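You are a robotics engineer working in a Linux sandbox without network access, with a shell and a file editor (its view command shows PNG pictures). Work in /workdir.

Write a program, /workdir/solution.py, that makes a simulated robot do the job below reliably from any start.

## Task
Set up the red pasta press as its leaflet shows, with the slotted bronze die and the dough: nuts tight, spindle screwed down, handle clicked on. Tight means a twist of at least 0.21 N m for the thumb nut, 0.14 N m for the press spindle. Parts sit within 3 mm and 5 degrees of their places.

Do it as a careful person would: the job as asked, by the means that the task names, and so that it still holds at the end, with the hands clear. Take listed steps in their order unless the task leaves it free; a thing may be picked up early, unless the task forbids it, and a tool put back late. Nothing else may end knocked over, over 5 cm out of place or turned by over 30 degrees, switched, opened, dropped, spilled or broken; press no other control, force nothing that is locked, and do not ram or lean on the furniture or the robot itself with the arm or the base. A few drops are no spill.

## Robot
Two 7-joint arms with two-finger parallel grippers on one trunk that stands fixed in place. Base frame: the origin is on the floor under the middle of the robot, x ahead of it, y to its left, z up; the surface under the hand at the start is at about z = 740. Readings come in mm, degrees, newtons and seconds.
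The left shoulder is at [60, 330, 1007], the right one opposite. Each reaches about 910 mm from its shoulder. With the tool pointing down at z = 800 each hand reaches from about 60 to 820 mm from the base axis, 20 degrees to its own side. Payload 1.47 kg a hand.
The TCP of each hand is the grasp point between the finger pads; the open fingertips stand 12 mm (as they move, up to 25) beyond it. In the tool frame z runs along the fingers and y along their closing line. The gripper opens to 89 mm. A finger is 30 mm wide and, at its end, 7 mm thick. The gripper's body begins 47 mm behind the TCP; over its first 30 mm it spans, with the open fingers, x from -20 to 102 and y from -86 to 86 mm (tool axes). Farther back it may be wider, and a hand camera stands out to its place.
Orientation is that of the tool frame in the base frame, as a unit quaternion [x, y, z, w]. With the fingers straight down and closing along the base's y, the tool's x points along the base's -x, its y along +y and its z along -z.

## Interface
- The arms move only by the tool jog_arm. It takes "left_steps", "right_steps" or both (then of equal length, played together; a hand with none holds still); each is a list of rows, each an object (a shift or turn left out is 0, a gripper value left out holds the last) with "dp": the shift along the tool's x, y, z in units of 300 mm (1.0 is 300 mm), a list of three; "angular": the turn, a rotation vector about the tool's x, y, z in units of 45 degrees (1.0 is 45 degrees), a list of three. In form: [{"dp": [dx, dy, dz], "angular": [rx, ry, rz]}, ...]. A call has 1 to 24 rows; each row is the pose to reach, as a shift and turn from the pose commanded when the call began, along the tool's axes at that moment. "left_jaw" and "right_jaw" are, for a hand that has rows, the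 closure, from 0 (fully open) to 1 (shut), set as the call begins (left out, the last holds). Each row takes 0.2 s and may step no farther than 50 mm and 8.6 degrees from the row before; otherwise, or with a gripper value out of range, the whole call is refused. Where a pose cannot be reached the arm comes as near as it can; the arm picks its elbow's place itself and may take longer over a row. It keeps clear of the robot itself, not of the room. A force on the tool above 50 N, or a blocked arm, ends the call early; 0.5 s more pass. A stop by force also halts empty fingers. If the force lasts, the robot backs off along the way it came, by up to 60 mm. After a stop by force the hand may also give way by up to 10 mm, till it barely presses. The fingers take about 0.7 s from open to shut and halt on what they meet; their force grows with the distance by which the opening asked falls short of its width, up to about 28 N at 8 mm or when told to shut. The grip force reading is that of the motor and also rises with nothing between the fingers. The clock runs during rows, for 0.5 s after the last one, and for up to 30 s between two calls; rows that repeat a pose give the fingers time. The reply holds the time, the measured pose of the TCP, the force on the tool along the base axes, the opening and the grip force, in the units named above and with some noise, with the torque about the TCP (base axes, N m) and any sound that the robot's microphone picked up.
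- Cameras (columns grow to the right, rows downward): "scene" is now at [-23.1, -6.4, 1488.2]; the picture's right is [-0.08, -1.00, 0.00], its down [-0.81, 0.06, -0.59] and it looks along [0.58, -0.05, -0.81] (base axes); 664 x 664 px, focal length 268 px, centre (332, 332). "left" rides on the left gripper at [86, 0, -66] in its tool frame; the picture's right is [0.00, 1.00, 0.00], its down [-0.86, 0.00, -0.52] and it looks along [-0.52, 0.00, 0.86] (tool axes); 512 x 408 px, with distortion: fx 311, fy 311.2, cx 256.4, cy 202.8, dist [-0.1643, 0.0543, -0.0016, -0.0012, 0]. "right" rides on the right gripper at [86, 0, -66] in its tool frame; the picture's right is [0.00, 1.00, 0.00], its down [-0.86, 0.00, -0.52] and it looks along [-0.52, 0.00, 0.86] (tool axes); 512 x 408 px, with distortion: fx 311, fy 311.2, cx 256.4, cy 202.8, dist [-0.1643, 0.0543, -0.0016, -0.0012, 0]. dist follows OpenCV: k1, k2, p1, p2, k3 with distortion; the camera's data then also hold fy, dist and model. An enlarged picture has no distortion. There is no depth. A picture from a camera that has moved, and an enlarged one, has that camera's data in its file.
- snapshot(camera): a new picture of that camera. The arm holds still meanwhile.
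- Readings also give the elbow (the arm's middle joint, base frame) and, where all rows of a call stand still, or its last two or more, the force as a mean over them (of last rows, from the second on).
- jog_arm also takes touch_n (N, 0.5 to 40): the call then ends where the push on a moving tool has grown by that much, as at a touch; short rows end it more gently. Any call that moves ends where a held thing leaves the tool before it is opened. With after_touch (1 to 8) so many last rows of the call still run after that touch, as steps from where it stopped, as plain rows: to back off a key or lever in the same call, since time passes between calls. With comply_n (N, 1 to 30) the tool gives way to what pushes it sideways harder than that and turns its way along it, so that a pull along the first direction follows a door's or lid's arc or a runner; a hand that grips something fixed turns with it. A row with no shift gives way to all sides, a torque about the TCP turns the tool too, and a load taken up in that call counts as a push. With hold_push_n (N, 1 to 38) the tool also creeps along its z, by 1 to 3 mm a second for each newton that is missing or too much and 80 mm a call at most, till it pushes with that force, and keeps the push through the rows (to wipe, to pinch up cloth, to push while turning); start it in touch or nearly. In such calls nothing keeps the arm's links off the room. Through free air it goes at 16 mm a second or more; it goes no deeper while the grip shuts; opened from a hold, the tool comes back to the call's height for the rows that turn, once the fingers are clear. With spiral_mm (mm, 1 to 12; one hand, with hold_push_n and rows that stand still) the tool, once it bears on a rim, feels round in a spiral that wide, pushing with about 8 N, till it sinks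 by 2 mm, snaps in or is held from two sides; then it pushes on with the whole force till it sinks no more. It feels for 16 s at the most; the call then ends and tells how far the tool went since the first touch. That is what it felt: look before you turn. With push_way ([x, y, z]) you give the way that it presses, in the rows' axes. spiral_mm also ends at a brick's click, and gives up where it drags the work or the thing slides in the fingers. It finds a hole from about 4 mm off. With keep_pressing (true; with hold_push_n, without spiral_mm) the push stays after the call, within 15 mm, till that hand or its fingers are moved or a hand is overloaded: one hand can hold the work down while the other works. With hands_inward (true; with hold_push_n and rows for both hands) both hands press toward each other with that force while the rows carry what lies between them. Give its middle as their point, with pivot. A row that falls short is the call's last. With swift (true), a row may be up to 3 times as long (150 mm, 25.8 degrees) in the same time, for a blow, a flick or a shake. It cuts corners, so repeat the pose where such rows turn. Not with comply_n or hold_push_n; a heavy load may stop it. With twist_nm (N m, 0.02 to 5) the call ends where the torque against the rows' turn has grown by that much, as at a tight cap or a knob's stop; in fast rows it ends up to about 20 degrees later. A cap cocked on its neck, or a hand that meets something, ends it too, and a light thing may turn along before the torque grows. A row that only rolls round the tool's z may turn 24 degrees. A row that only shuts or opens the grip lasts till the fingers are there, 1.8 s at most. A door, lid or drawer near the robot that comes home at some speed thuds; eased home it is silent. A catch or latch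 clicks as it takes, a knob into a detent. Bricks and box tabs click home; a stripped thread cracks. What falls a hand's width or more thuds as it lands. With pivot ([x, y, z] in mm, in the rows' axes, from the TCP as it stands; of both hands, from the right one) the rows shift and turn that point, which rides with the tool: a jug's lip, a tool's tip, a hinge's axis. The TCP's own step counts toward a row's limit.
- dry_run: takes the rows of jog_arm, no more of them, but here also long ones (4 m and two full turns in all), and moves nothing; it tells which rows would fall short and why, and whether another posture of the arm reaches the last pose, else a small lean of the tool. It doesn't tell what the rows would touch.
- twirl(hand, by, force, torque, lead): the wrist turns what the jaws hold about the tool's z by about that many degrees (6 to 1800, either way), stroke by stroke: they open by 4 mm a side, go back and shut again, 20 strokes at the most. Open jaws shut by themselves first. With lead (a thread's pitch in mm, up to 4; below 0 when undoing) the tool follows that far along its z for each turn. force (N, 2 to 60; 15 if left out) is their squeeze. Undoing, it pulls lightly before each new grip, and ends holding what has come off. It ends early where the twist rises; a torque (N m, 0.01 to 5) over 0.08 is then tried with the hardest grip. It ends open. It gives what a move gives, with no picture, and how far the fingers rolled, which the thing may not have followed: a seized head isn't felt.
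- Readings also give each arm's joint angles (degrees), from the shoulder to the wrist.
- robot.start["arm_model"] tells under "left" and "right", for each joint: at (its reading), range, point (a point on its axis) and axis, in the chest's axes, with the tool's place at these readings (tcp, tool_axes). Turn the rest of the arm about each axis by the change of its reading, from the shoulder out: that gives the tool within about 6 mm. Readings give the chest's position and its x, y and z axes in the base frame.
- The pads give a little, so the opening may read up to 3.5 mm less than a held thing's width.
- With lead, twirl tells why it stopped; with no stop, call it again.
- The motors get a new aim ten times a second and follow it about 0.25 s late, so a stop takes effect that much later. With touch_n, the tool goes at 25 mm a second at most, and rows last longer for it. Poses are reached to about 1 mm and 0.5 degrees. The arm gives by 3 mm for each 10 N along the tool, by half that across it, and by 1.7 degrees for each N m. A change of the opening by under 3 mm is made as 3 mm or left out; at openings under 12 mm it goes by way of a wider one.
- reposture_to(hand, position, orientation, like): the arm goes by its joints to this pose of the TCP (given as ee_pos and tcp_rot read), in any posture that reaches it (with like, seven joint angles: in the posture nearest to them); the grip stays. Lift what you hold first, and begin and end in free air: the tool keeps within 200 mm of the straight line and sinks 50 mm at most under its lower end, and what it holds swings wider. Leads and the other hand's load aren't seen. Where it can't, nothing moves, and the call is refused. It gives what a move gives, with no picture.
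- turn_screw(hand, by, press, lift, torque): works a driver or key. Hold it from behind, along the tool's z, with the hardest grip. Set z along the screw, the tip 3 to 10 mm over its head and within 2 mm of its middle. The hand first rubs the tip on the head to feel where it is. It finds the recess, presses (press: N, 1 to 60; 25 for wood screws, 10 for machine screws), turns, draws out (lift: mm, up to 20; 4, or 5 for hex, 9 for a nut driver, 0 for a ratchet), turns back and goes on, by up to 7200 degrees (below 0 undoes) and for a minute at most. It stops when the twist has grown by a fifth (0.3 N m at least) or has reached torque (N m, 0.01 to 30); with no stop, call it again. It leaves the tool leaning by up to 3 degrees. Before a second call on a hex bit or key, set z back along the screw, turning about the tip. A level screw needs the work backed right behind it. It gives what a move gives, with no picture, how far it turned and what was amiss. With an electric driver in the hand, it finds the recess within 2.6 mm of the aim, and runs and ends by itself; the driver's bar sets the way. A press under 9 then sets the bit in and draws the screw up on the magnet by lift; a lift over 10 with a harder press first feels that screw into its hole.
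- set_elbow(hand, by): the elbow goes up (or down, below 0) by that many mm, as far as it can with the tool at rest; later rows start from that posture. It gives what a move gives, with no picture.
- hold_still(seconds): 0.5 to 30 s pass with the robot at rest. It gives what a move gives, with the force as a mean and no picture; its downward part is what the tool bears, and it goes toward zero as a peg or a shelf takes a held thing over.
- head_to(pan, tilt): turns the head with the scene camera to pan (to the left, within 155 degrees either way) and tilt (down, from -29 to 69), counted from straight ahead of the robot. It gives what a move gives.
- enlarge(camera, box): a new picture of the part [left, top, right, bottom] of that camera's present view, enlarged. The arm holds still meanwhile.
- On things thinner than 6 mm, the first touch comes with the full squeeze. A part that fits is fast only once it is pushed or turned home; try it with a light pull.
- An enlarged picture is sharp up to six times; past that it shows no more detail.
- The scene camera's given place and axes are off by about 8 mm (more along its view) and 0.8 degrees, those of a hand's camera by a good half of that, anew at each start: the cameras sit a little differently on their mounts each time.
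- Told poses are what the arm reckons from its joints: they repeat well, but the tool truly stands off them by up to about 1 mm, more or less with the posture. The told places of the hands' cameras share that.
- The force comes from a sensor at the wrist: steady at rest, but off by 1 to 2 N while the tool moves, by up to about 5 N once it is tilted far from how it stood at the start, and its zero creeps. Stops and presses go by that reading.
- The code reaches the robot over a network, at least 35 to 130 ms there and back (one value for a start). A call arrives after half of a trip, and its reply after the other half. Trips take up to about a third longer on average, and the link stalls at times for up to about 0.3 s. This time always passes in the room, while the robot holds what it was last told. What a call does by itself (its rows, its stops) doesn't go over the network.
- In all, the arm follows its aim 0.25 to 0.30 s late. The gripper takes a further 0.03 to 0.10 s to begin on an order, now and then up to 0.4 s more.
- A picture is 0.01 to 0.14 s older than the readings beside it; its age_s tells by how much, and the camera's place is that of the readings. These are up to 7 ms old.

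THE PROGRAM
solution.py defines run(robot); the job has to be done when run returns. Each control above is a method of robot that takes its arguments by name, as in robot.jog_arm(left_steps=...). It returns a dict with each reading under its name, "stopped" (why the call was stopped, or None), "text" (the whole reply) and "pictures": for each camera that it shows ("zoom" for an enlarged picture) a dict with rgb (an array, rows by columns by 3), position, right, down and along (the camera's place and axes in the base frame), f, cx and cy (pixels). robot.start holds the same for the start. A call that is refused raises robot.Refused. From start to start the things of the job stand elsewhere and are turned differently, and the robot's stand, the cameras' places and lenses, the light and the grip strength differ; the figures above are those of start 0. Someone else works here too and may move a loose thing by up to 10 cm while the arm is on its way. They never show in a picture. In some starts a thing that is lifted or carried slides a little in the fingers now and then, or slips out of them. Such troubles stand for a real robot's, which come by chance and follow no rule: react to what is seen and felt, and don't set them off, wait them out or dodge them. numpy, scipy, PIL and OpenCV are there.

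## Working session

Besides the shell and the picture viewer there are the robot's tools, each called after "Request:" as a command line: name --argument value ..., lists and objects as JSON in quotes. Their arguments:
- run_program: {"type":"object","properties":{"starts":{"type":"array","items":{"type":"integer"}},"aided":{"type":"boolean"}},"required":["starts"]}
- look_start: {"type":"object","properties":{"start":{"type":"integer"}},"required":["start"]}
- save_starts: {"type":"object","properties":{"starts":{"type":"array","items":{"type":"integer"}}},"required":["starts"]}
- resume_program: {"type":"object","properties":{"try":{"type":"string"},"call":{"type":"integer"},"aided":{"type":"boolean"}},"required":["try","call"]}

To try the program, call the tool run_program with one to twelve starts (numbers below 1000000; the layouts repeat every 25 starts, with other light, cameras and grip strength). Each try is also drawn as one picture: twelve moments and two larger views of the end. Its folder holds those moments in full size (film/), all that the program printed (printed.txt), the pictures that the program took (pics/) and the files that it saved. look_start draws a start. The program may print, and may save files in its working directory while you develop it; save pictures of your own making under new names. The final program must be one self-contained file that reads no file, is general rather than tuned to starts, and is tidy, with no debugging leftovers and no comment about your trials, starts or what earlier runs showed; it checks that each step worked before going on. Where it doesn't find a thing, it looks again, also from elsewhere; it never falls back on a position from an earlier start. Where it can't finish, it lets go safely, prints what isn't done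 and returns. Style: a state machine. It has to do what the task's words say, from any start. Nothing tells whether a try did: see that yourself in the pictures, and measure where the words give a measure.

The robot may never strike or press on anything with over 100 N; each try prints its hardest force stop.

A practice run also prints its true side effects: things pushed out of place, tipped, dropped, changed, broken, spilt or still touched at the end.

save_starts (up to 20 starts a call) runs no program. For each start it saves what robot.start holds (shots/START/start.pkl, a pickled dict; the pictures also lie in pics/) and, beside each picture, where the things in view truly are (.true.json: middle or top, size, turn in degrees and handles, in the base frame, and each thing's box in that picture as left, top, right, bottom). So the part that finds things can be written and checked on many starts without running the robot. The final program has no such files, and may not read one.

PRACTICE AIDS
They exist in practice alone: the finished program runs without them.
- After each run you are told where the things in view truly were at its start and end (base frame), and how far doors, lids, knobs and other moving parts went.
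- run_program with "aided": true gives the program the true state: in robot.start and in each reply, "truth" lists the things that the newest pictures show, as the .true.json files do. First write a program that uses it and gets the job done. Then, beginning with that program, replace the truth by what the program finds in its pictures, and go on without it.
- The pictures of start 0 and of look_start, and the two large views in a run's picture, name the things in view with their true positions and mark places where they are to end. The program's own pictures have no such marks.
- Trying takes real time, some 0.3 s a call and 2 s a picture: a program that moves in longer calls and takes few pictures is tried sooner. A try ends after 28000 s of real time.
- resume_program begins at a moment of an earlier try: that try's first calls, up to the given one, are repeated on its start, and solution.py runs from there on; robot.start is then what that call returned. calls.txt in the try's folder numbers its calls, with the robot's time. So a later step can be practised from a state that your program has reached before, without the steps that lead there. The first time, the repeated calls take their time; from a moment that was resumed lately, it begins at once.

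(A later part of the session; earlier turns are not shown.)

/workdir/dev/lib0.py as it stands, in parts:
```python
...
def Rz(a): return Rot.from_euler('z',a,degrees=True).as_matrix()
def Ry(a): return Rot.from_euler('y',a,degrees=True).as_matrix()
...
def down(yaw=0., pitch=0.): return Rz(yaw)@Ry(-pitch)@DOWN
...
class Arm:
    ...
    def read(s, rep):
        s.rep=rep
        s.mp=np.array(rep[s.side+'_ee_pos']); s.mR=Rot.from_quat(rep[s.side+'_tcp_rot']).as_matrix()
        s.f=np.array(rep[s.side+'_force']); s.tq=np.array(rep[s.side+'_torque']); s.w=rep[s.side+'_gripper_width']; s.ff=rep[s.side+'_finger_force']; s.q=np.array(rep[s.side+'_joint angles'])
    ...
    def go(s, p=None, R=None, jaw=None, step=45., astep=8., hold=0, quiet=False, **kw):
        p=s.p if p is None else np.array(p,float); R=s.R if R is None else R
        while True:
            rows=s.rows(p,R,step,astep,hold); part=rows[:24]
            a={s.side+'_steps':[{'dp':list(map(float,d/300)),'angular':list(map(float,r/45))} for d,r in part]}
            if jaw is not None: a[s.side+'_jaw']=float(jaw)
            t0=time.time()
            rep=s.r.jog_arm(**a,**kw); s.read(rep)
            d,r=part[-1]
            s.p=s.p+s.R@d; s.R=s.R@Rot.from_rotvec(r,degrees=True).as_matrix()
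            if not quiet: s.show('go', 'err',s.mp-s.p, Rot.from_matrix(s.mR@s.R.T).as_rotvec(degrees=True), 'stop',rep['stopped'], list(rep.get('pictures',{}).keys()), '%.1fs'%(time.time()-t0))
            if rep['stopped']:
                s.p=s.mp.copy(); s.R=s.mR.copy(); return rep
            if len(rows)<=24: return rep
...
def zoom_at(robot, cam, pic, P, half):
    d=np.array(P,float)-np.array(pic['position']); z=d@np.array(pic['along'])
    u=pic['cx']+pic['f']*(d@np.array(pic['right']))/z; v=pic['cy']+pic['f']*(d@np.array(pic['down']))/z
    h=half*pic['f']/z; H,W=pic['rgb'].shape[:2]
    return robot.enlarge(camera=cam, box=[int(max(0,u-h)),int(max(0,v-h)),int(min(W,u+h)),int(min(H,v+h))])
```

View /tmp/m1.png

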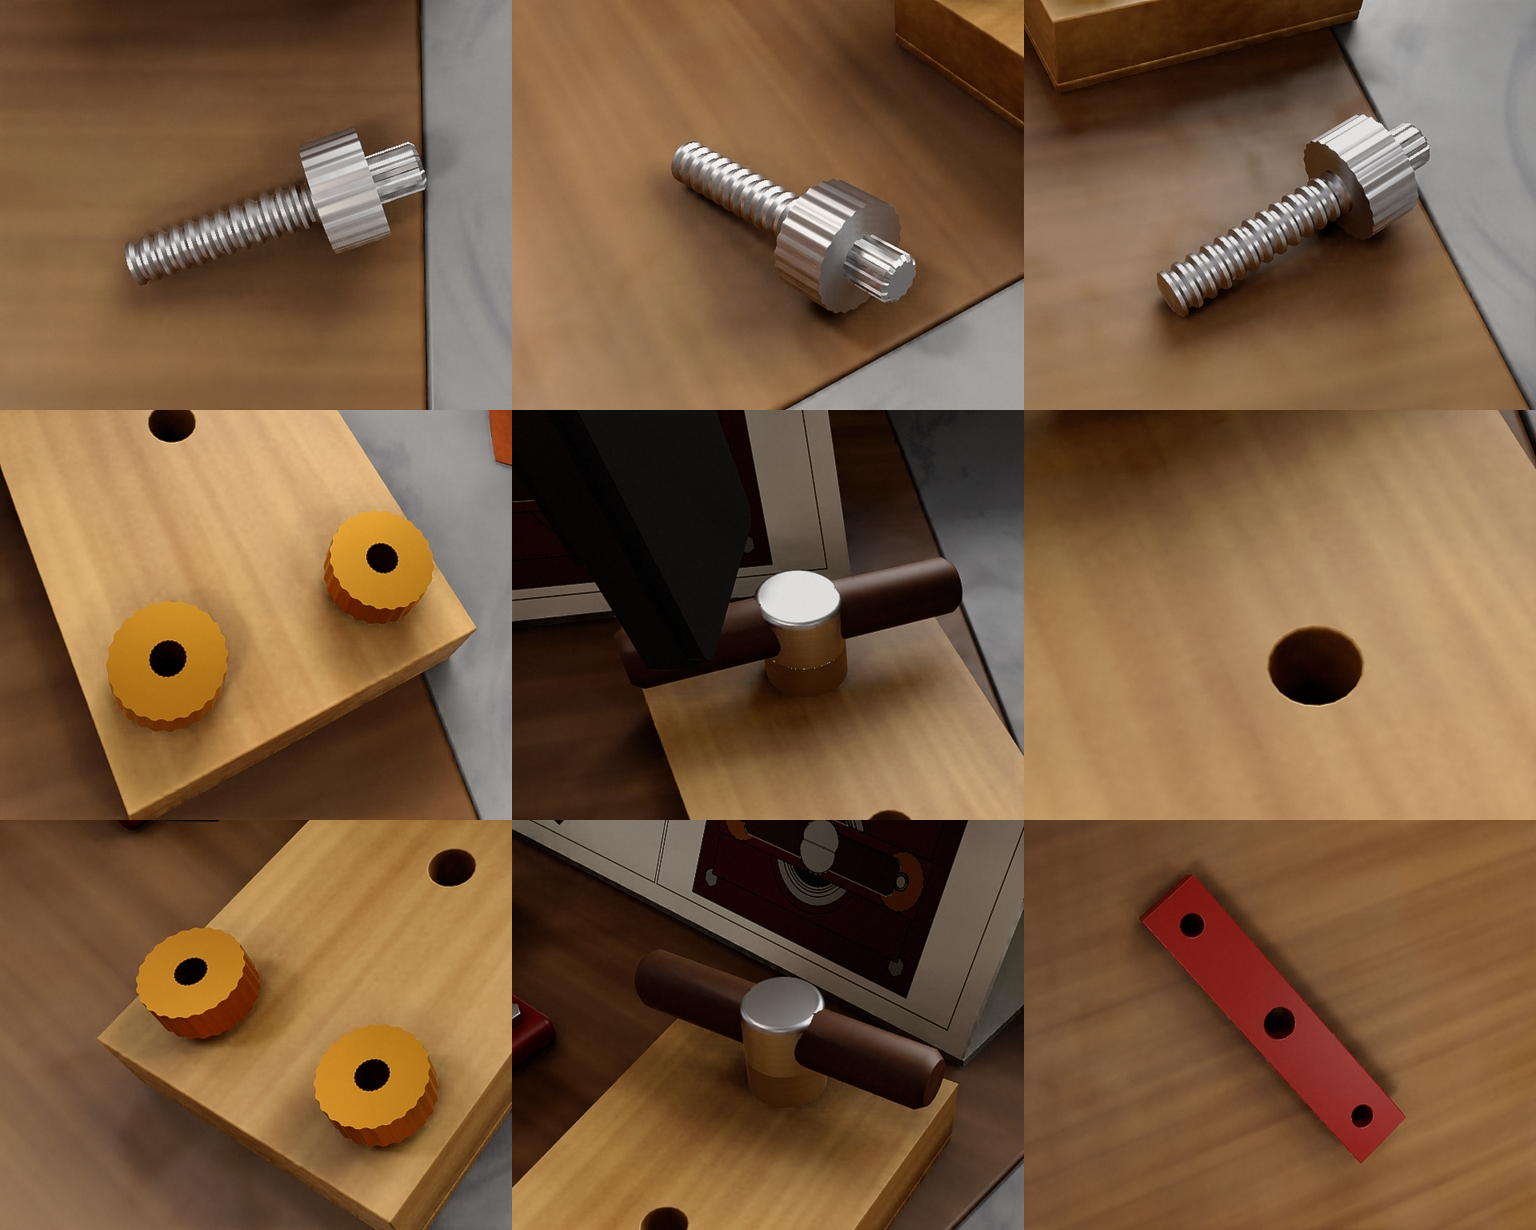

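View /tmp/m.png

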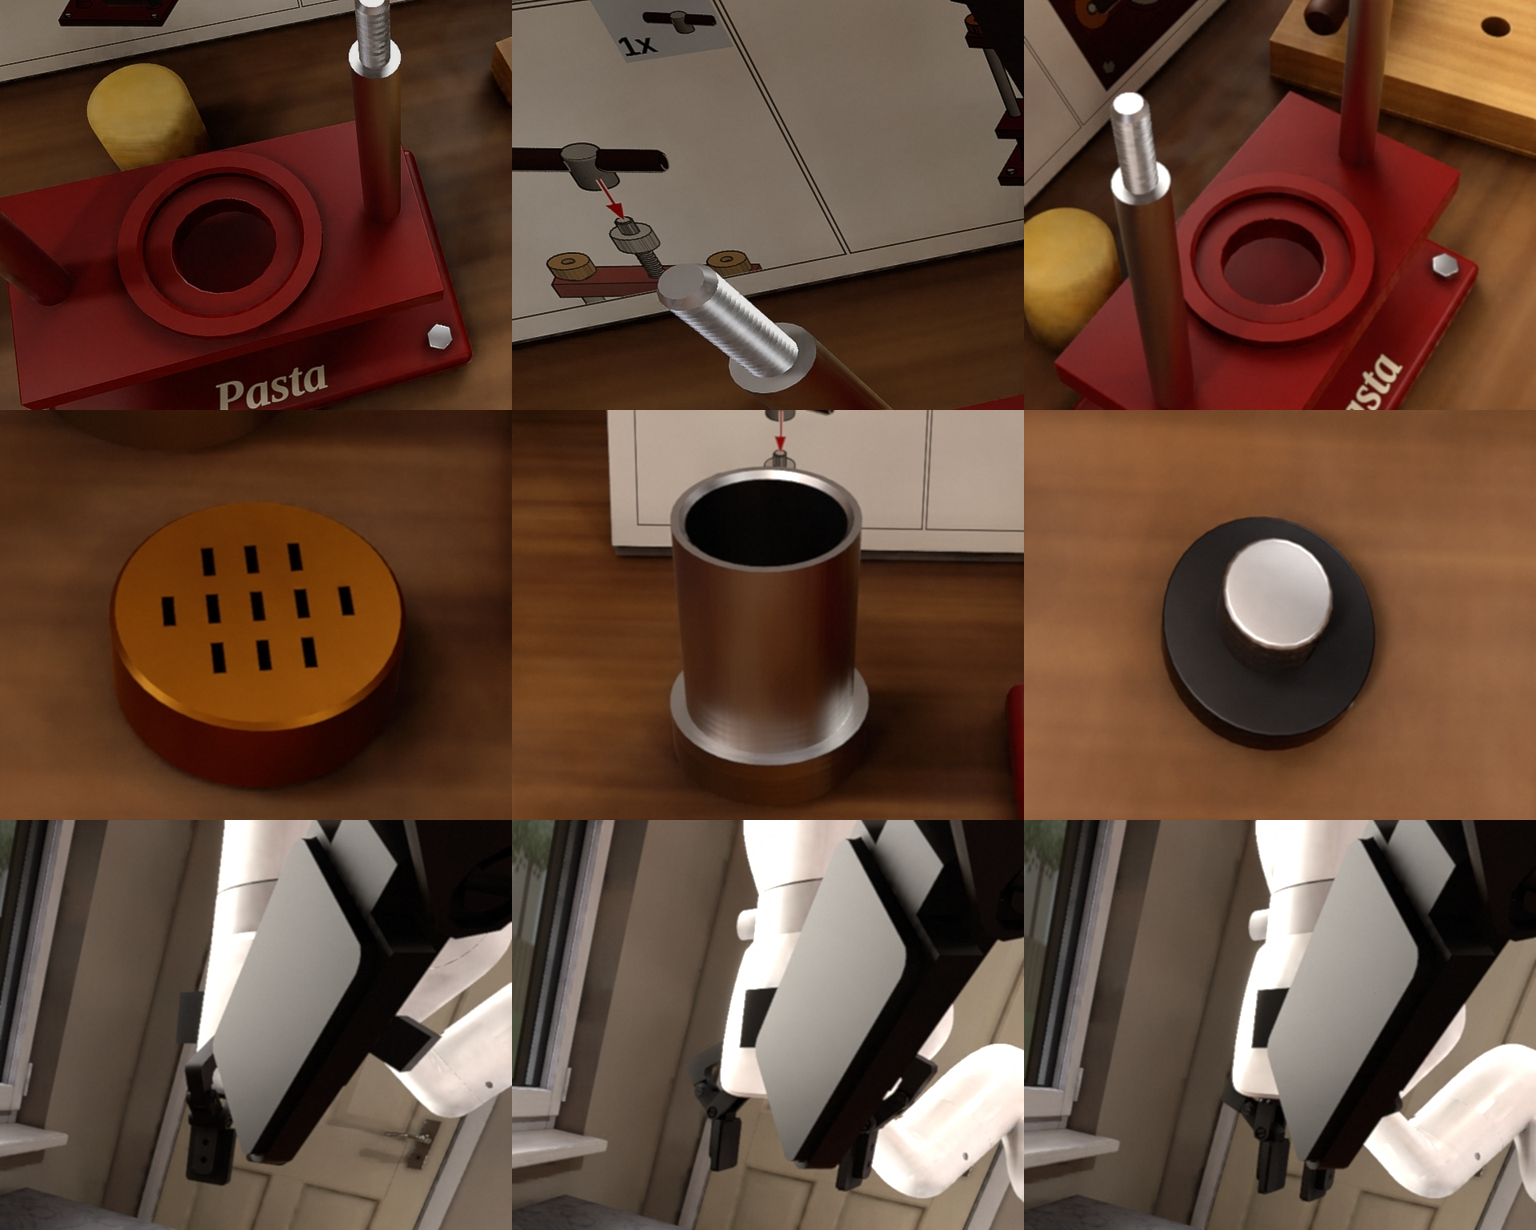

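```bash
cd /workdir; cat > dev/kin.py <<'EOF'
import numpy as np, pickle
from scipy.spatial.transform import Rotation as Rot
import cv2
class Kin:
    def __init__(s, m, chest):
        s.at=np.radians(m['at']); s.lim=np.radians(m['range']); s.pt=np.array(m['point'])+chest; s.ax=np.array(m['axis']); s.ax/=np.linalg.norm(s.ax,axis=1)[:,None]
        s.tcp=np.array(m['tcp'])+chest; s.R0=np.array(m['tool_axes']).T
    def fk(s,q):
        R=np.eye(3); t=np.zeros(3); P=[];A=[]
        for i in range(7):
            P.append(R@s.pt[i]+t); A.append(R@s.ax[i])
            Ri=cv2.Rodrigues(s.ax[i]*(q[i]-s.at[i]))[0]
            t=t+R@(s.pt[i]-Ri@s.pt[i]); R=R@Ri
        return R@s.tcp+t, R@s.R0, np.array(P), np.array(A)
    def ik(s,p,R,q,it=60):
        q=np.array(q,float)
        for k in range(it):
            p0,R0,P,A=s.fk(q)
            e=np.r_[p-p0, 200*cv2.Rodrigues(R@R0.T)[0].ravel()]
            if np.linalg.norm(e)<0.2: break
            J=np.r_[np.cross(A,p0-P).T,200*A.T]
            dq=J.T@np.linalg.solve(J@J.T+25*np.eye(6),e)
            dq*=min(1,0.3/np.abs(dq).max())
            q=np.clip(q+dq,s.lim[:,0],s.lim[:,1])
        return q,np.linalg.norm(e)
EOF
cat > /tmp/a.py <<'EOF'
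import sys; sys.path.insert(0,'dev')
from kin import *; from lib0 import *
st=pickle.load(open('shots/0/start.pkl','rb'))
for side in ('left','right'):
    m=st['arm_model'][side]; K=Kin(m,np.array(st['chest position']))
    P=K.pt; print(side,[round(np.linalg.norm(P[i+1]-P[i]),1) for i in range(6)], np.linalg.norm(P[3]-P[1]), K.tcp-P[6], K.tcp-P[5])
K=Kin(st['arm_model']['right'],np.array(st['chest position']))
for y in (-100,-50,0,50,100,150):
  for x in (620,650,680,720):
    out=[]
    q=K.at.copy(); q[6]=0
    for z in range(750,1150,10):
        q,e=K.ik(np.array([x,y,z]),down(-120),q)
        if e<1: out.append(z)
    print(x,y,out[:1],out[-1:])
EOF
python3 /tmp/a.py
```

```text
left [np.float64(0.0), np.float64(293.0), np.float64(52.4), np.float64(351.2), np.float64(0.0), np.float64(123.3)] 297.66093126240133 [   0.     0.  -149.8] [  60.5  -45.9 -246.9]
right [np.float64(0.0), np.float64(293.0), np.float64(52.4), np.float64(351.2), np.float64(0.0), np.float64(123.2)] 297.64126058058565 [   0.     0.1 -149.8] [  58.    49.2 -246.8]
620 -100 [750] [1130]
650 -100 [750] [1090]
680 -100 [750] [1040]
720 -100 [750] [940]
620 -50 [750] [1100]
650 -50 [750] [1060]
680 -50 [750] [1000]
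720 -50 [750] [870]
620 0 [750] [1060]
650 0 [750] [1010]
680 0 [750] [930]
720 0 [] []
620 50 [750] [1000]
650 50 [750] [930]
680 50 [] []
720 50 [] []
620 100 [750] [920]
650 100 [] []
680 100 [] []
720 100 [] []
620 150 [] []
650 150 [] []
680 150 [] []
720 150 [] []
```

```bash
cd /workdir; cat > dev/vis0.py <<'EOF'
import json, glob, os, numpy as np, cv2
from PIL import Image
from scipy.optimize import least_squares
np.set_printoptions(precision=2, suppress=True, linewidth=200)
def rot(v): return cv2.Rodrigues(np.asarray(v,float))[0]
def load(path):
    d=json.load(open(path[:-4]+'.json')); d['rgb']=np.array(Image.open(path).convert('RGB')); return d
class View:
    def __init__(s,pic,delta=np.zeros(6)):
        s.rgb=pic['rgb']; s.p0=np.array(pic['position'],float)
        R=np.array([pic['right'],pic['down'],pic['along']],float).T; u,_,vt=np.linalg.svd(R); s.R0=u@vt
        s.f=np.array([pic['f'],pic.get('fy',pic['f'])]); s.c=np.array([pic['cx'],pic['cy']])-0.5; s.dist=np.array(pic.get('dist',[0]*5),float)
        s.set(delta)
    def set(s,d):
        s.p=s.p0+s.R0@d[:3]; s.R=s.R0@rot(np.radians(d[3:6]))
    def project(s,P):
        c=(np.asarray(P,float)-s.p)@s.R; x=c[...,0]/c[...,2]; y=c[...,1]/c[...,2]
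        k1,k2,p1,p2,k3=s.dist; r=x*x+y*y; g=1+r*(k1+r*(k2+r*k3))
        return np.stack([x*g+2*p1*x*y+p2*(r+2*x*x), y*g+p1*(r+2*y*y)+2*p2*x*y],-1)*s.f+s.c
    def norm(s,uv):
        K=np.array([[s.f[0],0,s.c[0]],[0,s.f[1],s.c[1]],[0,0,1]])
        n=cv2.undistortPointsIter(np.asarray(uv,float).reshape(-1,1,2),K,s.dist,None,None,(3,30,1e-9)).reshape(-1,2)
        return np.c_[n,np.ones(len(n))]
    def on_plane(s,uv,z):
        d=s.norm(uv)@s.R.T; return s.p+d*((z-s.p[2])/d[:,2])[:,None]
def matches(views):
    sift=cv2.SIFT_create(contrastThreshold=0.015,enable_precise_upscale=True)
    F=[]
    for v in views:
        k,d=sift.detectAndCompute(cv2.cvtColor(v.rgb,cv2.COLOR_RGB2GRAY),None)
        F.append((v.norm(np.array([x.pt for x in k])) if len(k)>2 else None,d))
    M=[]
    for i in range(len(views)):
        for j in range(i):
            if F[i][0] is None or F[j][0] is None or np.linalg.norm(views[i].p0-views[j].p0)<20: continue
            m=cv2.BFMatcher().knnMatch(F[i][1],F[j][1],k=2)
            m=[a for a,b in m if a.distance<0.75*b.distance]
            if len(m)>=5: M.append((i,j,F[i][0][[a.queryIdx for a in m]],F[j][0][[a.trainIdx for a in m]]))
    return M
def gaps(views,M,d):
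    for v in views: v.set(d)
    out=[]
    for i,j,a,b in M:
        A=a@views[i].R.T; B=b@views[j].R.T; t=views[j].p-views[i].p
        n=np.cross(A,B); nn=np.linalg.norm(n,axis=1)
        e=(n@t); g=np.sqrt(np.sum(np.cross(t,A)**2,1)+np.sum(np.cross(t,B)**2,1))
        out.append(e/g*311)
    return out
EOF
cat > /tmp/a.py <<'EOF'
import sys; sys.path.insert(0,'dev')
from vis0 import *
for side in ('right','left'):
    fs=sorted(glob.glob(f'runs/004_start0/pics/*_{side}.png'))+sorted(glob.glob(f'runs/003_start0/pics/007_{side}.png'))
    V=[View(load(f)) for f in fs]; M=matches(V)
    d=np.zeros(6)
    for sc in (3,1,0.4):
        r=least_squares(lambda d:np.r_[np.concatenate(gaps(V,M,d)),d/np.array([3,3,3,.3,.3,.3])*0.3],d,loss='cauchy',f_scale=sc); d=r.x
    print(side,d, np.sqrt(np.diag(np.linalg.inv(r.jac.T@r.jac)))*0.3)
    for (i,j,a,b),g in zip(M,gaps(V,M,d)):
        k=np.abs(g)<1.5
        if k.sum()>8: print(i,j,len(g),k.sum(),'%.2f %.2f'%(np.median(g[k]),g[k].std()),end=' | ')
    print()
EOF
python3 /tmp/a.py; cat runs/004_start0/pics/005_right.json runs/004_start0/pics/006_zoom.json
```

```text
right [ 3.91  1.66  4.72  0.24  0.24 -0.11] [0.14 0.14 0.13 0.02 0.02 0.01]
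1 0 37 25 0.17 0.42 | 2 1 50 13 0.11 0.14 | 3 0 44 24 -0.55 0.68 | 3 1 44 22 -0.49 0.37 | 4 0 33 17 -0.42 0.68 | 4 1 44 14 -0.79 0.61 | 4 3 43 9 -0.20 0.78 | 5 0 40 11 0.41 0.51 | 5 2 31 10 0.10 0.39 | 5 4 54 15 -0.58 0.41 | 7 0 96 59 -0.15 0.44 | 7 1 72 43 -0.25 0.26 | 7 2 30 9 -0.22 0.45 | 7 3 50 25 0.26 0.44 | 7 4 88 47 0.50 0.53 | 7 5 36 14 0.02 0.36 | 8 0 122 73 0.28 0.33 | 8 4 67 21 0.13 0.54 | 8 5 63 30 0.07 0.43 | 8 7 106 50 0.07 0.37 | 9 0 122 57 0.10 0.27 | 9 7 131 51 -0.05 0.33 | 9 8 144 72 0.47 0.27 | 
left [ 1.53  5.09 -0.62  0.21 -0.41  0.04] [0.24 0.19 0.19 0.02 0.02 0.01]
1 0 125 74 -0.03 0.40 | 2 0 111 82 -0.11 0.50 | 2 1 95 69 -0.03 0.32 | 3 0 149 103 -0.02 0.37 | 3 1 210 157 0.05 0.35 | 3 2 109 51 0.01 0.25 | 4 0 141 96 -0.03 0.33 | 4 1 208 148 0.04 0.36 | 4 2 107 50 0.05 0.25 | 
{"position": [453.7, -171.4, 950.8], "right": [-0.0009, 1.0, 0.0015], "down": [0.9944, 0.0007, 0.1059], "along": [0.1059, 0.0015, -0.9944], "f": 311.0, "cx": 256.4, "cy": 202.8, "fy": 311.2, "dist": [-0.1643, 0.0543, -0.0016, -0.0012, 0], "model": "radial", "age_s": 0.094}{"position": [453.7, -171.4, 950.8], "right": [-0.0009, 1.0, 0.0015], "down": [0.9944, 0.0007, 0.1059], "along": [0.1059, 0.0015, -0.9944], "f": 799.8, "cx": 252.7, "cy": 201.1, "age_s": 0.074}
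```

```bash
cd /workdir; cat >> dev/vis0.py <<'EOF'
DR=np.array([3.91,1.66,4.72,.24,.24,-.11]); DL=np.array([1.53,5.09,-.62,.21,-.41,.04])
def tri(obs):
    A=np.zeros((3,3)); b=np.zeros(3)
    for v,uv in obs:
        d=(v.norm([uv])@v.R.T)[0]; d/=np.linalg.norm(d); M=np.eye(3)-np.outer(d,d); A+=M; b+=M@v.p
    return np.linalg.solve(A,b)
def circ(c,r,n=72,axis=(0,0,1)):
    a=np.linspace(0,2*np.pi,n); ax=np.array(axis,float); u=np.cross(ax,[1,0,0] if abs(ax[0])<.9 else [0,1,0]); u/=np.linalg.norm(u); w=np.cross(ax,u)
    return np.array(c)+r*(np.cos(a)[:,None]*u+np.sin(a)[:,None]*w)
def overlay(v,curves,S=2,gain=1.0):
    im=cv2.resize(np.clip(v.rgb*gain,0,255).astype(np.uint8),None,fx=S,fy=S,interpolation=cv2.INTER_CUBIC)
    for c in curves:
        for u in (v.project(c)+.5)*S-.5:
            if np.all(np.abs(u)<5000): cv2.circle(im,(int(round(u[0]*8)),int(round(u[1]*8))),6,(0,255,0),-1,cv2.LINE_AA,3)
    return im
def sheet(ims,cols,out='/tmp/m.png'):
    h=max(i.shape[0] for i in ims); w=max(i.shape[1] for i in ims)
    W=np.zeros((h*((len(ims)+cols-1)//cols),w*cols,3),np.uint8)
    for k,i in enumerate(ims): W[(k//cols)*h:(k//cols)*h+i.shape[0],(k%cols)*w:(k%cols)*w+i.shape[1]]=i
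    Image.fromarray(W).save(out)
EOF
cat > /tmp/a.py <<'EOF'
import sys; sys.path.insert(0,'dev')
from vis0 import *
def V(n,d): return View(load(glob.glob(f'runs/004_start0/pics/{n:03d}_*.png')[0]),d)
def u(x,y): return (511-x%512,409-y%410)
v=V(33,DR); P=v.on_plane([u(1192,925),u(1279,1023),u(1362,1115)],754); print(P, np.linalg.norm(P[0]-P[2]))
a,b,c=V(38,DR),V(39,DR),V(53,DL)
print('seat ring', tri([(a,u(221,244)),(c,u(1276,256))]))
print('L post tip', tri([(b,u(686,287)),(c,u(1129,103))]))
print('L post shoulder', tri([(b,u(772,358)),(c,u(1141,183))]))
print('bolt', tri([(a,u(440,336)),(c,u(1445,264))]))
print('corner', tri([(a,u(355,122)),(c,u(1291,92))]), tri([(a,u(443,291)),(c,u(1459,169))]))
print('R post foot', tri([(a,u(380,208)),(c,u(1358,154))]))
n1,n2=V(19,DR),V(26,DR)
print('nut', tri([(n1,u(168,658)),(n2,u(191,971))]), tri([(n1,u(382,558)),(n2,u(372,1075))]))
print('hole', tri([(n1,u(172,423)),(n2,u(452,867))]))
print('blk corner', tri([(n1,u(475,629)),(n2,u(398,1228))]))
h1,h2=V(20,DR),V(27,DR)
print('handle top', tri([(h1,u(799,597)),(h2,u(783,1003))]))
s1,s2,s3=V(6,DR),V(10,DR),V(15,DR)
print('sp tip', tri([(s1,u(133,265)),(s3,u(1173,295))]))
print('sp top', tri([(s1,u(421,165)),(s2,u(901,281))]))
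EOF
python3 /tmp/a.py
```

```text
[[425.79  16.51 754.  ]
 [376.01  -5.19 754.  ]
 [326.37 -27.28 754.  ]] 108.63468812159047
seat ring [636.89  40.48 818.42]
L post tip [638.36  94.21 939.66]
L post shoulder [638.49  94.69 914.1 ]
bolt [600.53 -27.51 756.84]
corner [663.85 -11.86 833.14] [602.68 -26.68 815.67]
R post foot [636.93 -13.56 815.63]
nut [ 565.02 -137.41  779.95] [ 575.57 -196.13  779.66]
hole [ 638.92 -154.39  764.6 ]
blk corner [ 555.45 -221.11  760.9 ]
handle top [ 707.57 -142.41  794.16]
sp tip [ 461.79 -135.35  746.71]
sp top [ 486.07 -205.41  755.72]
```

```bash
cd /workdir; cat >> dev/vis0.py <<'EOF'
def edge_img(v):
    if not hasattr(v,'lab'):
        v.lab=cv2.GaussianBlur(np.log(v.rgb.astype(np.float32)+12),(0,0),0.8)
    return v.lab
def snap(v,P,T,reach):
    uv=v.project(P); t=v.project(P+0.01*T)-uv; n=np.c_[-t[:,1],t[:,0]]; n/=np.linalg.norm(n,axis=1)[:,None]+1e-12
    s=np.arange(-reach-1,reach+1.01,.5); g=(uv[:,None]+s[None,:,None]*n[:,None]).astype(np.float32)
    pr=cv2.remap(edge_img(v),g[...,0],g[...,1],cv2.INTER_LINEAR,borderMode=cv2.BORDER_REPLICATE)
    d=np.linalg.norm(pr[:,2:]-pr[:,:-2],axis=2); s=s[1:-1]
    pk=(d[:,1:-1]>=d[:,:-2])&(d[:,1:-1]>d[:,2:])
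    k=np.argmax(pk*d[:,1:-1]*np.exp(-(s[1:-1]/reach)**2),1)+1; i=np.arange(len(k))
    a,b,c=d[i,k-1],d[i,k],d[i,k+1]; off=s[k]+.25*(a-c)/np.minimum(a-2*b+c,-1e-6)
    H,W=v.rgb.shape[:2]; ok=pk[i,k-1]&(uv[:,0]>2)&(uv[:,0]<W-3)&(uv[:,1]>2)&(uv[:,1]<H-3)
    return uv+off[:,None]*n,n,ok*np.minimum(b/0.08,1)
def fit_circle(views,x0,free=(0,1,2,3),reaches=(8,5,3,3,2),arc=None):
    x=np.array(x0,float); a=np.linspace(0,2*np.pi,120,endpoint=False); U=np.c_[np.cos(a),np.sin(a),0*a]; T=np.c_[-np.sin(a),np.cos(a),0*a]; free=list(free)
    for re in reaches:
        S=[snap(v,x[:3]+x[3]*U,T,re) for v in views]
        def res(y):
            z=x.copy(); z[free]=y
            return np.concatenate([w*np.sum((v.project(z[:3]+z[3]*U)-e)*n,1) for v,(e,n,w) in zip(views,S)])
        r=least_squares(res,x[free],loss='cauchy',f_scale=re/4); x[free]=r.x
    return x, np.median(np.abs(r.fun[r.fun!=0]))
def V(n,d,run='004_start0'): return View(load(glob.glob(f'/workdir/runs/{run}/pics/{n:03d}_*.png')[0]),d)
EOF
cat > /tmp/a.py <<'EOF'
import sys; sys.path.insert(0,'dev')
from vis0 import *
S=[V(38,DR),V(45,DR),V(53,DL),V(14,DR,'003_start0')]
C=[]
for x0 in ([637,40.5,819,31],[637,40.5,819,25.5],[637,40.5,815,25.5],[637,40.5,815,17]):
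    x,e=fit_circle(S,x0); print(x,e); C.append(circ(x[:3],x[3]))
ims=[overlay(v,C,1,1.8) for v in S[::2]]
S=[V(19,DR),V(26,DR)]; C=[]
for x0 in ([565,-137.4,780,14],[565,-137.4,780,4.3],[575.6,-196.1,780,14],[575.6,-196.1,780,4.3]):
    x,e=fit_circle(S,x0); print('nut',x,e); C.append(circ(x[:3],x[3]))
ims.append(overlay(S[0],C,1))
x,e=fit_circle([V(21,DR),V(28,DR),V(26,DR)],[638.9,-154.4,764.6,6]); print('hole',x,e)
for x0 in ([425.8,16.5,754,4.5],[376,-5.2,754,5.5],[326.4,-27.3,754,4.5]):
    x,e=fit_circle([V(33,DR)],x0,(0,1,3)); print('bridge',x,e)
C=[]
for x0 in ([590,172,758,24],):
    x,e=fit_circle([V(60,DL)],x0,(0,1,3),(20,8,4,2)); print('die',x,e); C.append(circ(x[:3],x[3]))
ims.append(overlay(V(60,DL),C+[circ([x[0],x[1],740],25)],1)); C=[]
for x0 in ([673,192,815,25],[673,192,813,21],[673,192,755,29]):
    x,e=fit_circle([V(61,DL)],x0,(0,1,3),(8,4,2)); print('barrel',x,e); C.append(circ(x[:3],x[3]))
ims.append(overlay(V(61,DL),C+[circ([673,192,740],29)],1)); C=[]
for x0 in ([477,146,768,9],[477,146,750,20.5]):
    x,e=fit_circle([V(62,DL)],x0,(0,1,3),(15,8,4,2)); print('piston',x,e); C.append(circ(x[:3],x[3]))
ims.append(overlay(V(62,DL),C+[circ([477,146,740],20.5)],1))
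sheet(ims,3)
EOF
python3 /tmp/a.py
```

```text
[638.95  40.35 816.94  32.98] 0.26038302562198745
[638.34  39.37 816.31  25.76] 0.6887073542447721
[638.4   39.38 816.26  25.78] 0.7246383042323532
[638.93  40.23 811.87  16.93] 0.3741213243283641
nut [ 564.84 -137.19  779.78   13.85] 0.7390738348308047
nut [ 565.43 -137.25  779.97    4.15] 0.16778008214605034
nut [ 575.36 -196.05  779.55   13.77] 0.7234490748146936
nut [ 575.18 -196.19  779.83    4.14] 0.16778393634911154
hole [ 638.55 -154.48  764.59    6.95] 0.3289257557203469
bridge [425.92  16.6  754.     4.73] 0.07483263188459705
bridge [376.11  -5.24 754.     6.55] 0.17055234751414333
bridge [326.22 -27.09 754.     4.71] 0.15052650733377593
die [587.78 171.16 758.    24.85] 0.3255310695061613
barrel [672.4  191.56 815.    23.24] 0.40926698117972
barrel [672.01 190.79 813.    20.58] 0.31089184276030923
barrel [672.7  190.87 755.    29.24] 0.1375305921221677
piston [475.94 145.72 768.     9.8 ] 0.3643210523984126
piston [476.96 145.5  750.    20.31] 0.24754486381402818
```

View /tmp/m.png

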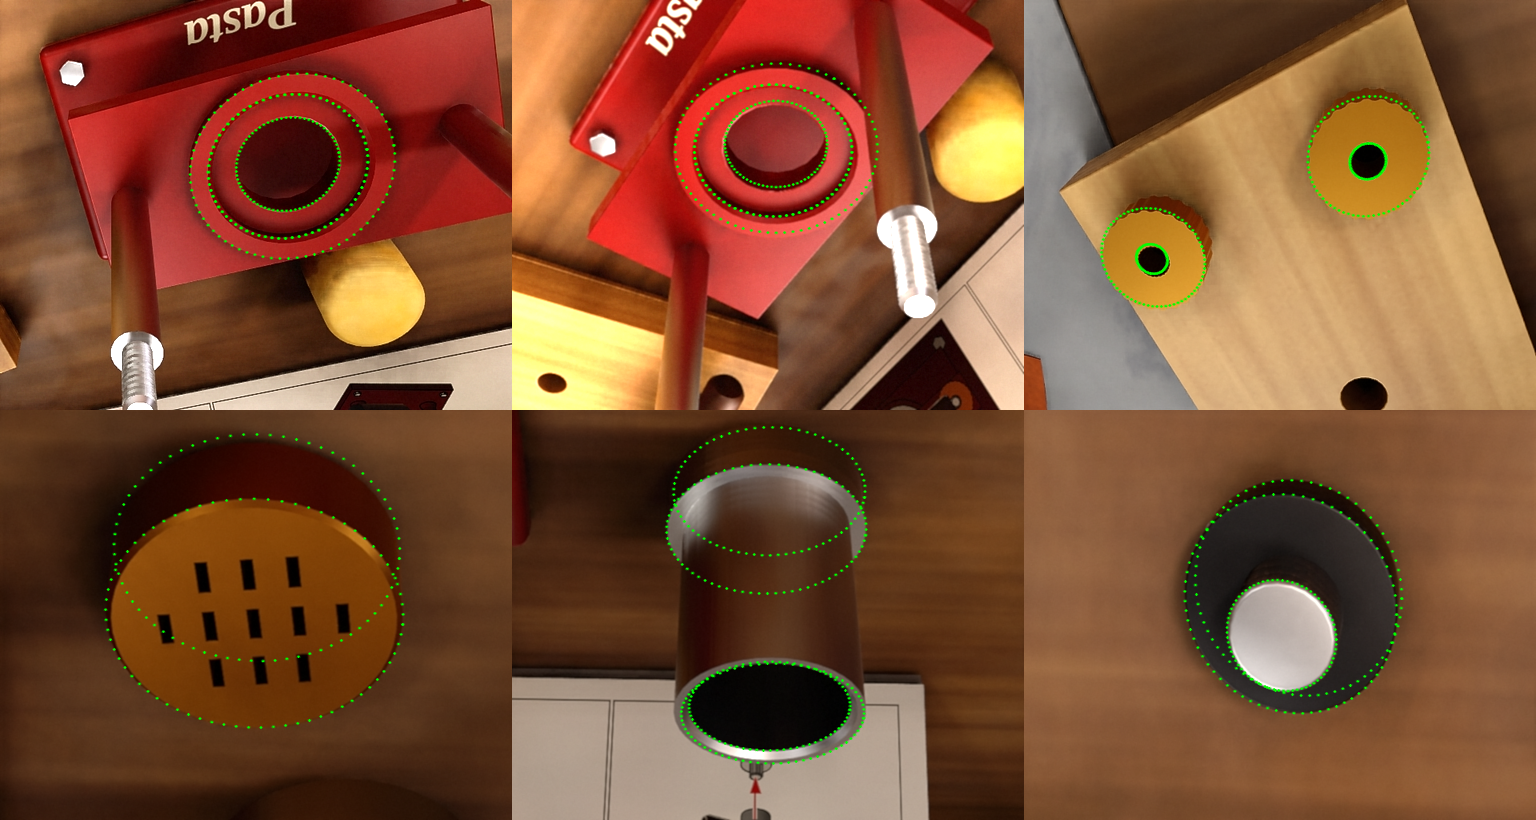

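```bash
cd /workdir; python3 - <<'EOF'
s=open('dev/lib0.py').read()
s=s.replace("            if rep['stopped']:\n","            if rep['stopped'] or np.linalg.norm(s.mp-s.p)>4 or Rot.from_matrix(s.mR@s.R.T).magnitude()>0.04:\n                if not quiet: print('   TEXT', [l for l in rep['text'].split('\\n') if not l.startswith(('left_','right_','chest','head','t:'))])\n")
open('dev/lib0.py','w').write(s)
EOF
cat dev/lib0.py - > solution.py <<'EOF'
def run(robot):
    L=Arm(robot,'left'); R=Arm(robot,'right')
    L.go([330,330,1100])
    robot.head_to(pan=-10,tilt=35)
    out=[]
    def shot():
        rep=robot.hold_still(seconds=0.6); R.read(rep)
        pic=robot.snapshot(camera='scene')['pictures']['scene']
        z=zoom_at(robot,'scene',pic,R.mp-70*R.mR[:,2],115)['pictures']['zoom']
        out.append((z,R.mp,R.mR,R.w))
    B=Rz(-10)@Ry(32)
    R.go([340,-70,1150],B@down(0)); shot()
    R.go([340,-70,1150],B@down(-90)); shot()
    R.go([340,-70,1150],B@down(-180)); shot()
    for w in (62,50,28,12):
        R.go(jaw=1-w/89,hold=4); shot()
    pickle.dump(out,open('grip.pkl','wb'))
    r=robot.dry_run(right_steps=[{'dp':[0,0,1.0]},{'dp':[0,2,1.0]},{'dp':[0,3,1.0]}]); print(r)
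    r=robot.dry_run(right_steps=[{'dp':[0,0,0.1]}]); print(r)
EOF
```

```text
(no output)
```

Request:
run_program --starts '[0]'

```text
start 0: the program ran to its end; ended at 28 s after 32 calls; force stops 0; side effects: none; picture: runs/005_start0/film.png
truly, at the start (base frame, mm): slotted bronze die middle [590.0, 172.0, 749.0], turned 7.0 degrees; press barrel middle [673.0, 192.0, 777.0], turned -169.0 degrees; pasta dough middle [717.0, 64.0, 765.0], turned -72.0 degrees; press piston middle [477.0, 146.0, 754.0], turned 152.0 degrees; press bridge middle [377.0, -6.0, 747.0], turned 24.0 degrees; thumb nut middle [566.0, -137.0, 773.0], turned 100.0 degrees; thumb nut middle [577.0, -196.0, 773.0], turned 100.0 degrees; press spindle middle [476.0, -170.0, 752.0], turned -179.0 degrees; press handle middle [709.0, -141.0, 781.0], turned -80.0 degrees; four-hole die middle [495.0, 230.0, 749.0], turned -90.0 degrees; smoked duck chunk middle [499.0, 324.0, 762.0], turned 87.0 degrees; smoked duck chunk middle [573.0, 324.0, 762.0], turned 77.0 degrees; press parts block middle [640.0, -154.0, 758.0], turned -80.0 degrees
truly, at the end (base frame, mm): slotted bronze die middle [590.0, 172.0, 749.0], turned 7.0 degrees; press barrel middle [673.0, 192.0, 777.0], turned -169.0 degrees; pasta dough middle [717.0, 64.0, 765.0], turned -72.0 degrees; press piston middle [477.0, 146.0, 754.0], turned 152.0 degrees; press bridge middle [377.0, -6.0, 747.0], turned 24.0 degrees; thumb nut middle [566.0, -137.0, 773.0], turned 100.0 degrees; thumb nut middle [577.0, -196.0, 773.0], turned 100.0 degrees; press spindle middle [476.0, -170.0, 752.0], turned -179.0 degrees; press handle middle [709.0, -141.0, 781.0], turned -80.0 degrees; smoked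 duck chunk middle [499.0, 324.0, 762.0], turned 87.0 degrees; smoked duck chunk middle [536.0, 376.0, 762.0], turned -103.0 degrees; four-hole die middle [495.0, 230.0, 749.0], turned -90.0 degrees; smoked duck chunk middle [573.0, 324.0, 762.0], turned 77.0 degrees; smoked duck chunk middle [610.0, 376.0, 762.0], turned 104.0 degrees
l t 2.4 p [ 330.7  329.  1100.4] f [-0.4  0.   0.4] tq [-0.01 -0.06  0.  ] w 88.9 0.1 q [  38  -45  -22  128  -16   94 -160] go err [ 0.7 -1.   0.4] [0. 0. 0.] stop None [] 1.8s
r t 5.5 p [ 340.5  -70.1 1150.7] f [ 0.1  0.  -0.1] tq [0.01 0.02 0.  ] w 88.9 0.1 q [  56    3  -29   85   23  117 -137] go err [ 0.5 -0.1  0.7] [0.06 0.03 0.2 ] stop None [] 1.2s
r t 9.8 p [ 339.5  -70.4 1150.3] f [0.  0.1 0. ] tq [-0.01  0.    0.01] w 88.9 0.0 q [ 56   2 -28  86  22 117 -47] go err [-0.5 -0.4  0.3] [ 0.12 -0.03 -0.17] stop None [] 1.8s
r t 14.1 p [ 339.9  -70.1 1150.8] f [0.3 0.3 0. ] tq [-0.03  0.04  0.03] w 88.9 0.0 q [ 55   3 -27  85  22 117  44] go err [-0.1 -0.1  0.8] [-0.25  0.09 -0.07] stop None [] 1.8s
r t 17.2 p [ 340.   -70.  1150.8] f [ 0.2  0.5 -0.2] tq [-0.05  0.05  0.04] w 61.9 0.1 q [ 55   3 -27  85  22 117  43] go err [0.  0.  0.8] [-0.19  0.05  0.15] stop None [] 1.4s
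r t 20.4 p [ 340.   -70.  1150.8] f [0.1 0.3 0. ] tq [-0.04  0.02  0.03] w 50.2 0.1 q [ 55   3 -27  85  22 117  43] go err [0.  0.  0.8] [-0.19  0.05  0.15] stop None [] 1.1s
r t 23.5 p [ 340.   -70.  1150.8] f [ 0.   0.4 -0.2] tq [-0.05  0.02  0.04] w 28.1 0.0 q [ 55   3 -27  85  22 117  43] go err [0.  0.  0.8] [-0.19  0.05  0.15] stop None [] 1.2s
r t 26.6 p [ 340.   -70.  1150.8] f [ 0.2  0.5 -0.2] tq [-0.06  0.05  0.04] w 12.2 0.1 q [ 55   3 -27  85  22 117  43] go err [0.  0.  0.8] [-0.19  0.05  0.15] stop None [] 1.2s
{'stopped': None, 'text': "right hand would fall short: row 2, 3 (row 2: the arm would meet the robot's body; short by 349.0 mm and 0.0 degrees; another posture of the arm reaches the last pose)", 'right hand would fall short': "row 2, 3 (row 2: the arm would meet the robot's body; short by 349.0 mm and 0.0 degrees; another posture of the arm reaches the last pose)", 'pictures': {}}
{'stopped': None, 'text': 'every row is in reach', 'every row is in reach': '', 'pictures': {}}
```

```bash
cd /workdir; cat > /tmp/a.py <<'EOF'
import sys,pickle; sys.path.insert(0,'dev')
from vis0 import *
D=pickle.load(open(sorted(glob.glob('runs/*/grip.pkl'))[-1],'rb'))
ims=[]
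for k,(z,p,R,w) in enumerate(D):
    if k in (3,): continue
    v=View(z); a=R[:,0] if k==1 else R[:,1]
    S=2.2; us=np.arange(-115,115,1/S); zs=np.arange(-170,40,1/S)
    P=p+us[None,:,None]*a+zs[:,None,None]*R[:,2]
    uv=v.project(P).astype(np.float32); im=cv2.remap(v.rgb,uv[...,0],uv[...,1],cv2.INTER_LINEAR)
    im=(255*(im/255)**0.7).astype(np.uint8)
    for u in range(-100,101,20):
        x=int((u+115)*S); im[::4,x]=(0,255,0); cv2.putText(im,str(u),(x-12,12),0,.35,(255,255,0),1)
    for u in range(-160,41,20):
        y=min(int((u+170)*S),im.shape[0]-1); im[y,::4]=(0,255,0); cv2.putText(im,str(u),(0,y),0,.35,(255,255,0),1)
    cv2.putText(im,'w=%.0f'%w,(420,450),0,.6,(255,255,0),1)
    ims.append(im)
sheet(ims,3)
EOF
python3 /tmp/a.py
```

```text
(no output)
```

View /tmp/m.png

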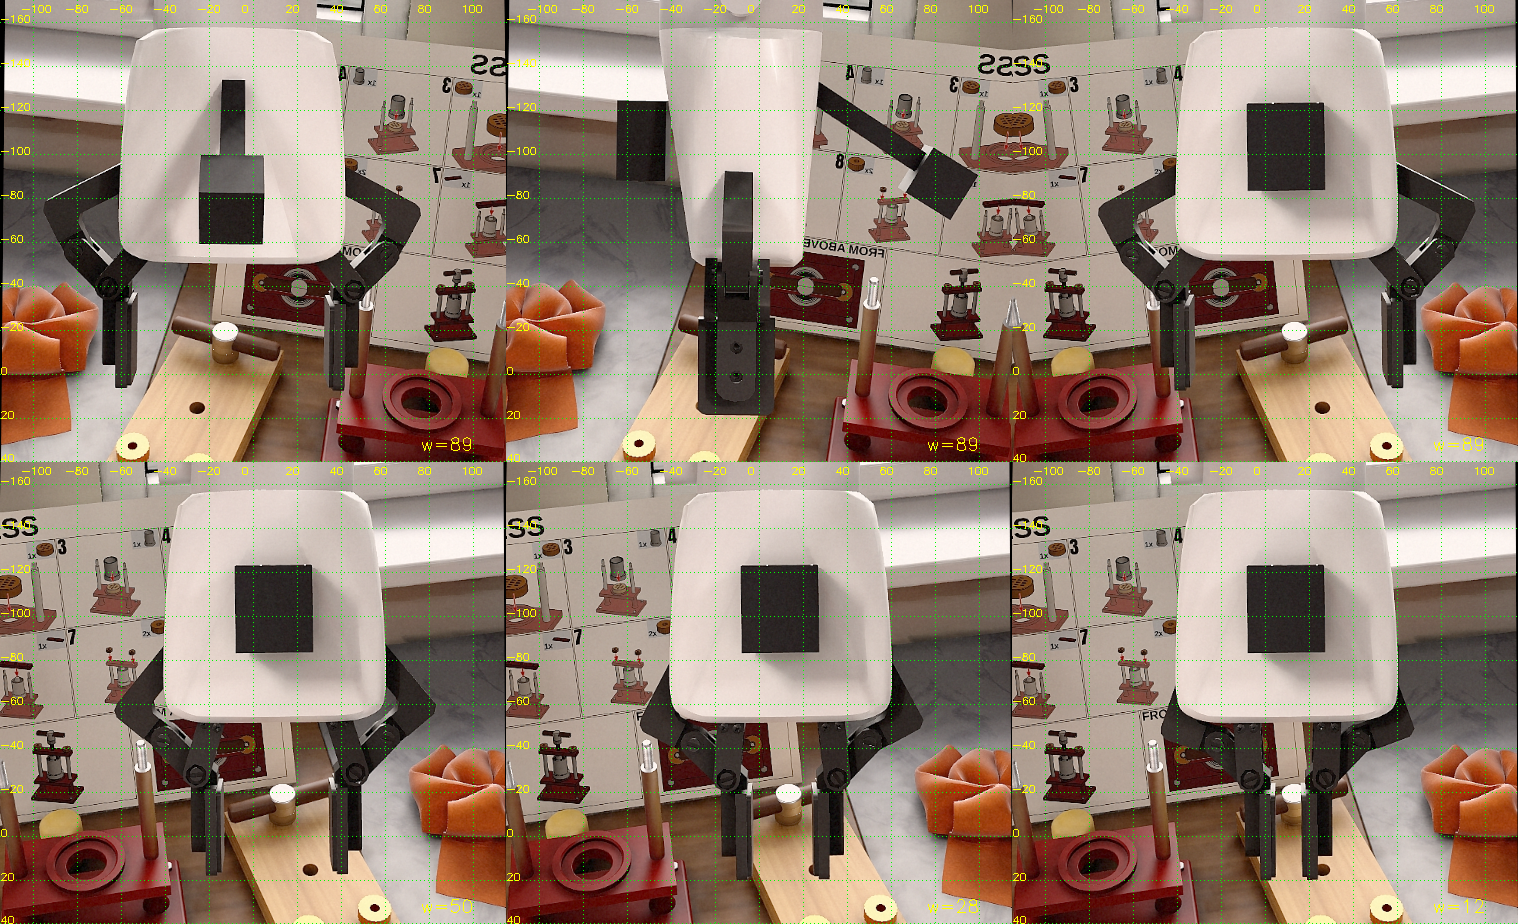

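```bash
cd /workdir; cat >> dev/lib0.py <<'EOF'
def tip(w): return 12+np.sqrt(55**2-(w/2-9)**2)-42.04
def jaw(w): return float(np.clip(1-w/88.9,0,1))
def truth(robot,name,cam='scene'):
    r=robot.snapshot(camera=cam)
    for t in r.get('truth',[]):
        if name in t['name']: print('   TRUTH',{k:v for k,v in t.items() if k not in('size','box')})
def extra(rep): print('   >>',[l for l in rep['text'].split('\n') if not l.startswith(('left_','right_','chest','head','t:','truth','left joints','right joints'))])
def turn_to(A,yaw,p=None):
    p=A.p.copy() if p is None else np.array(p,float); p0=A.p.copy(); y0=A.yaw; n=int(abs(yaw-y0)//150)+1
    for i in range(1,n+1): A.go(p0+(p-p0)*i/n,down(y0+(yaw-y0)*i/n))
    A.yaw=yaw
def shot(A,P,half):
    A.r.hold_still(seconds=0.5); pic=A.r.snapshot(camera=A.side)['pictures'][A.side]; zoom_at(A.r,A.side,pic,P,half)
def pick(A,xy,ztip,w,yaw,soft=None,high=1000):
    A.go([A.p[0],A.p[1],max(A.p[2],high)])
    turn_to(A,yaw,[xy[0],xy[1],high]); z=ztip+tip(w)
    A.go([xy[0],xy[1],z+40],jaw=jaw(w+16))
    A.go([xy[0],xy[1],z],touch_n=4)
    extra(A.go(jaw=1 if soft is None else jaw(soft),hold=3))
    A.go([xy[0],xy[1],z+30],hold=3)
    shot(A,A.p+[0,0,-25],45)
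    A.go([xy[0],xy[1],high]); return z
EOF
cat dev/lib0.py - > solution.py <<'EOF'
def run(robot):
    L=Arm(robot,'left'); R=Arm(robot,'right'); L.yaw=R.yaw=0
    R.go([330,-330,1100])
    C=[639.7,40.4]
    z=pick(L,[590,172],748,50,55)
    turn_to(L,55,C+[1000])
    L.go(C+[z+74+20]); shot(L,C+[825],50)
    extra(L.go(C+[z+74-4],touch_n=5,step=3)); L.go(hold=3)
    shot(L,C+[825],50); truth(robot,'slotted','left')
    extra(L.go(hold=3,hold_push_n=8,spiral_mm=4)); L.p=L.mp.copy()
    truth(robot,'slotted','left')
    L.go(jaw=jaw(60),hold=2)
    L.go(C+[1000]); truth(robot,'slotted','left')
    z=pick(L,[673,192],790,50,55)
    turn_to(L,55,C+[1030])
    L.go(C+[z+78+25]); shot(L,C+[840],50)
    extra(L.go(C+[z+78-6],touch_n=5,step=3)); L.go(hold=3)
    truth(robot,'barrel','left')
    extra(L.go(hold=3,hold_push_n=8,spiral_mm=4)); L.p=L.mp.copy()
    truth(robot,'barrel','left')
    L.go(jaw=jaw(60),hold=2)
    L.go(C+[1000]); truth(robot,'barrel','left')
EOF
```

```text
(no output)
```

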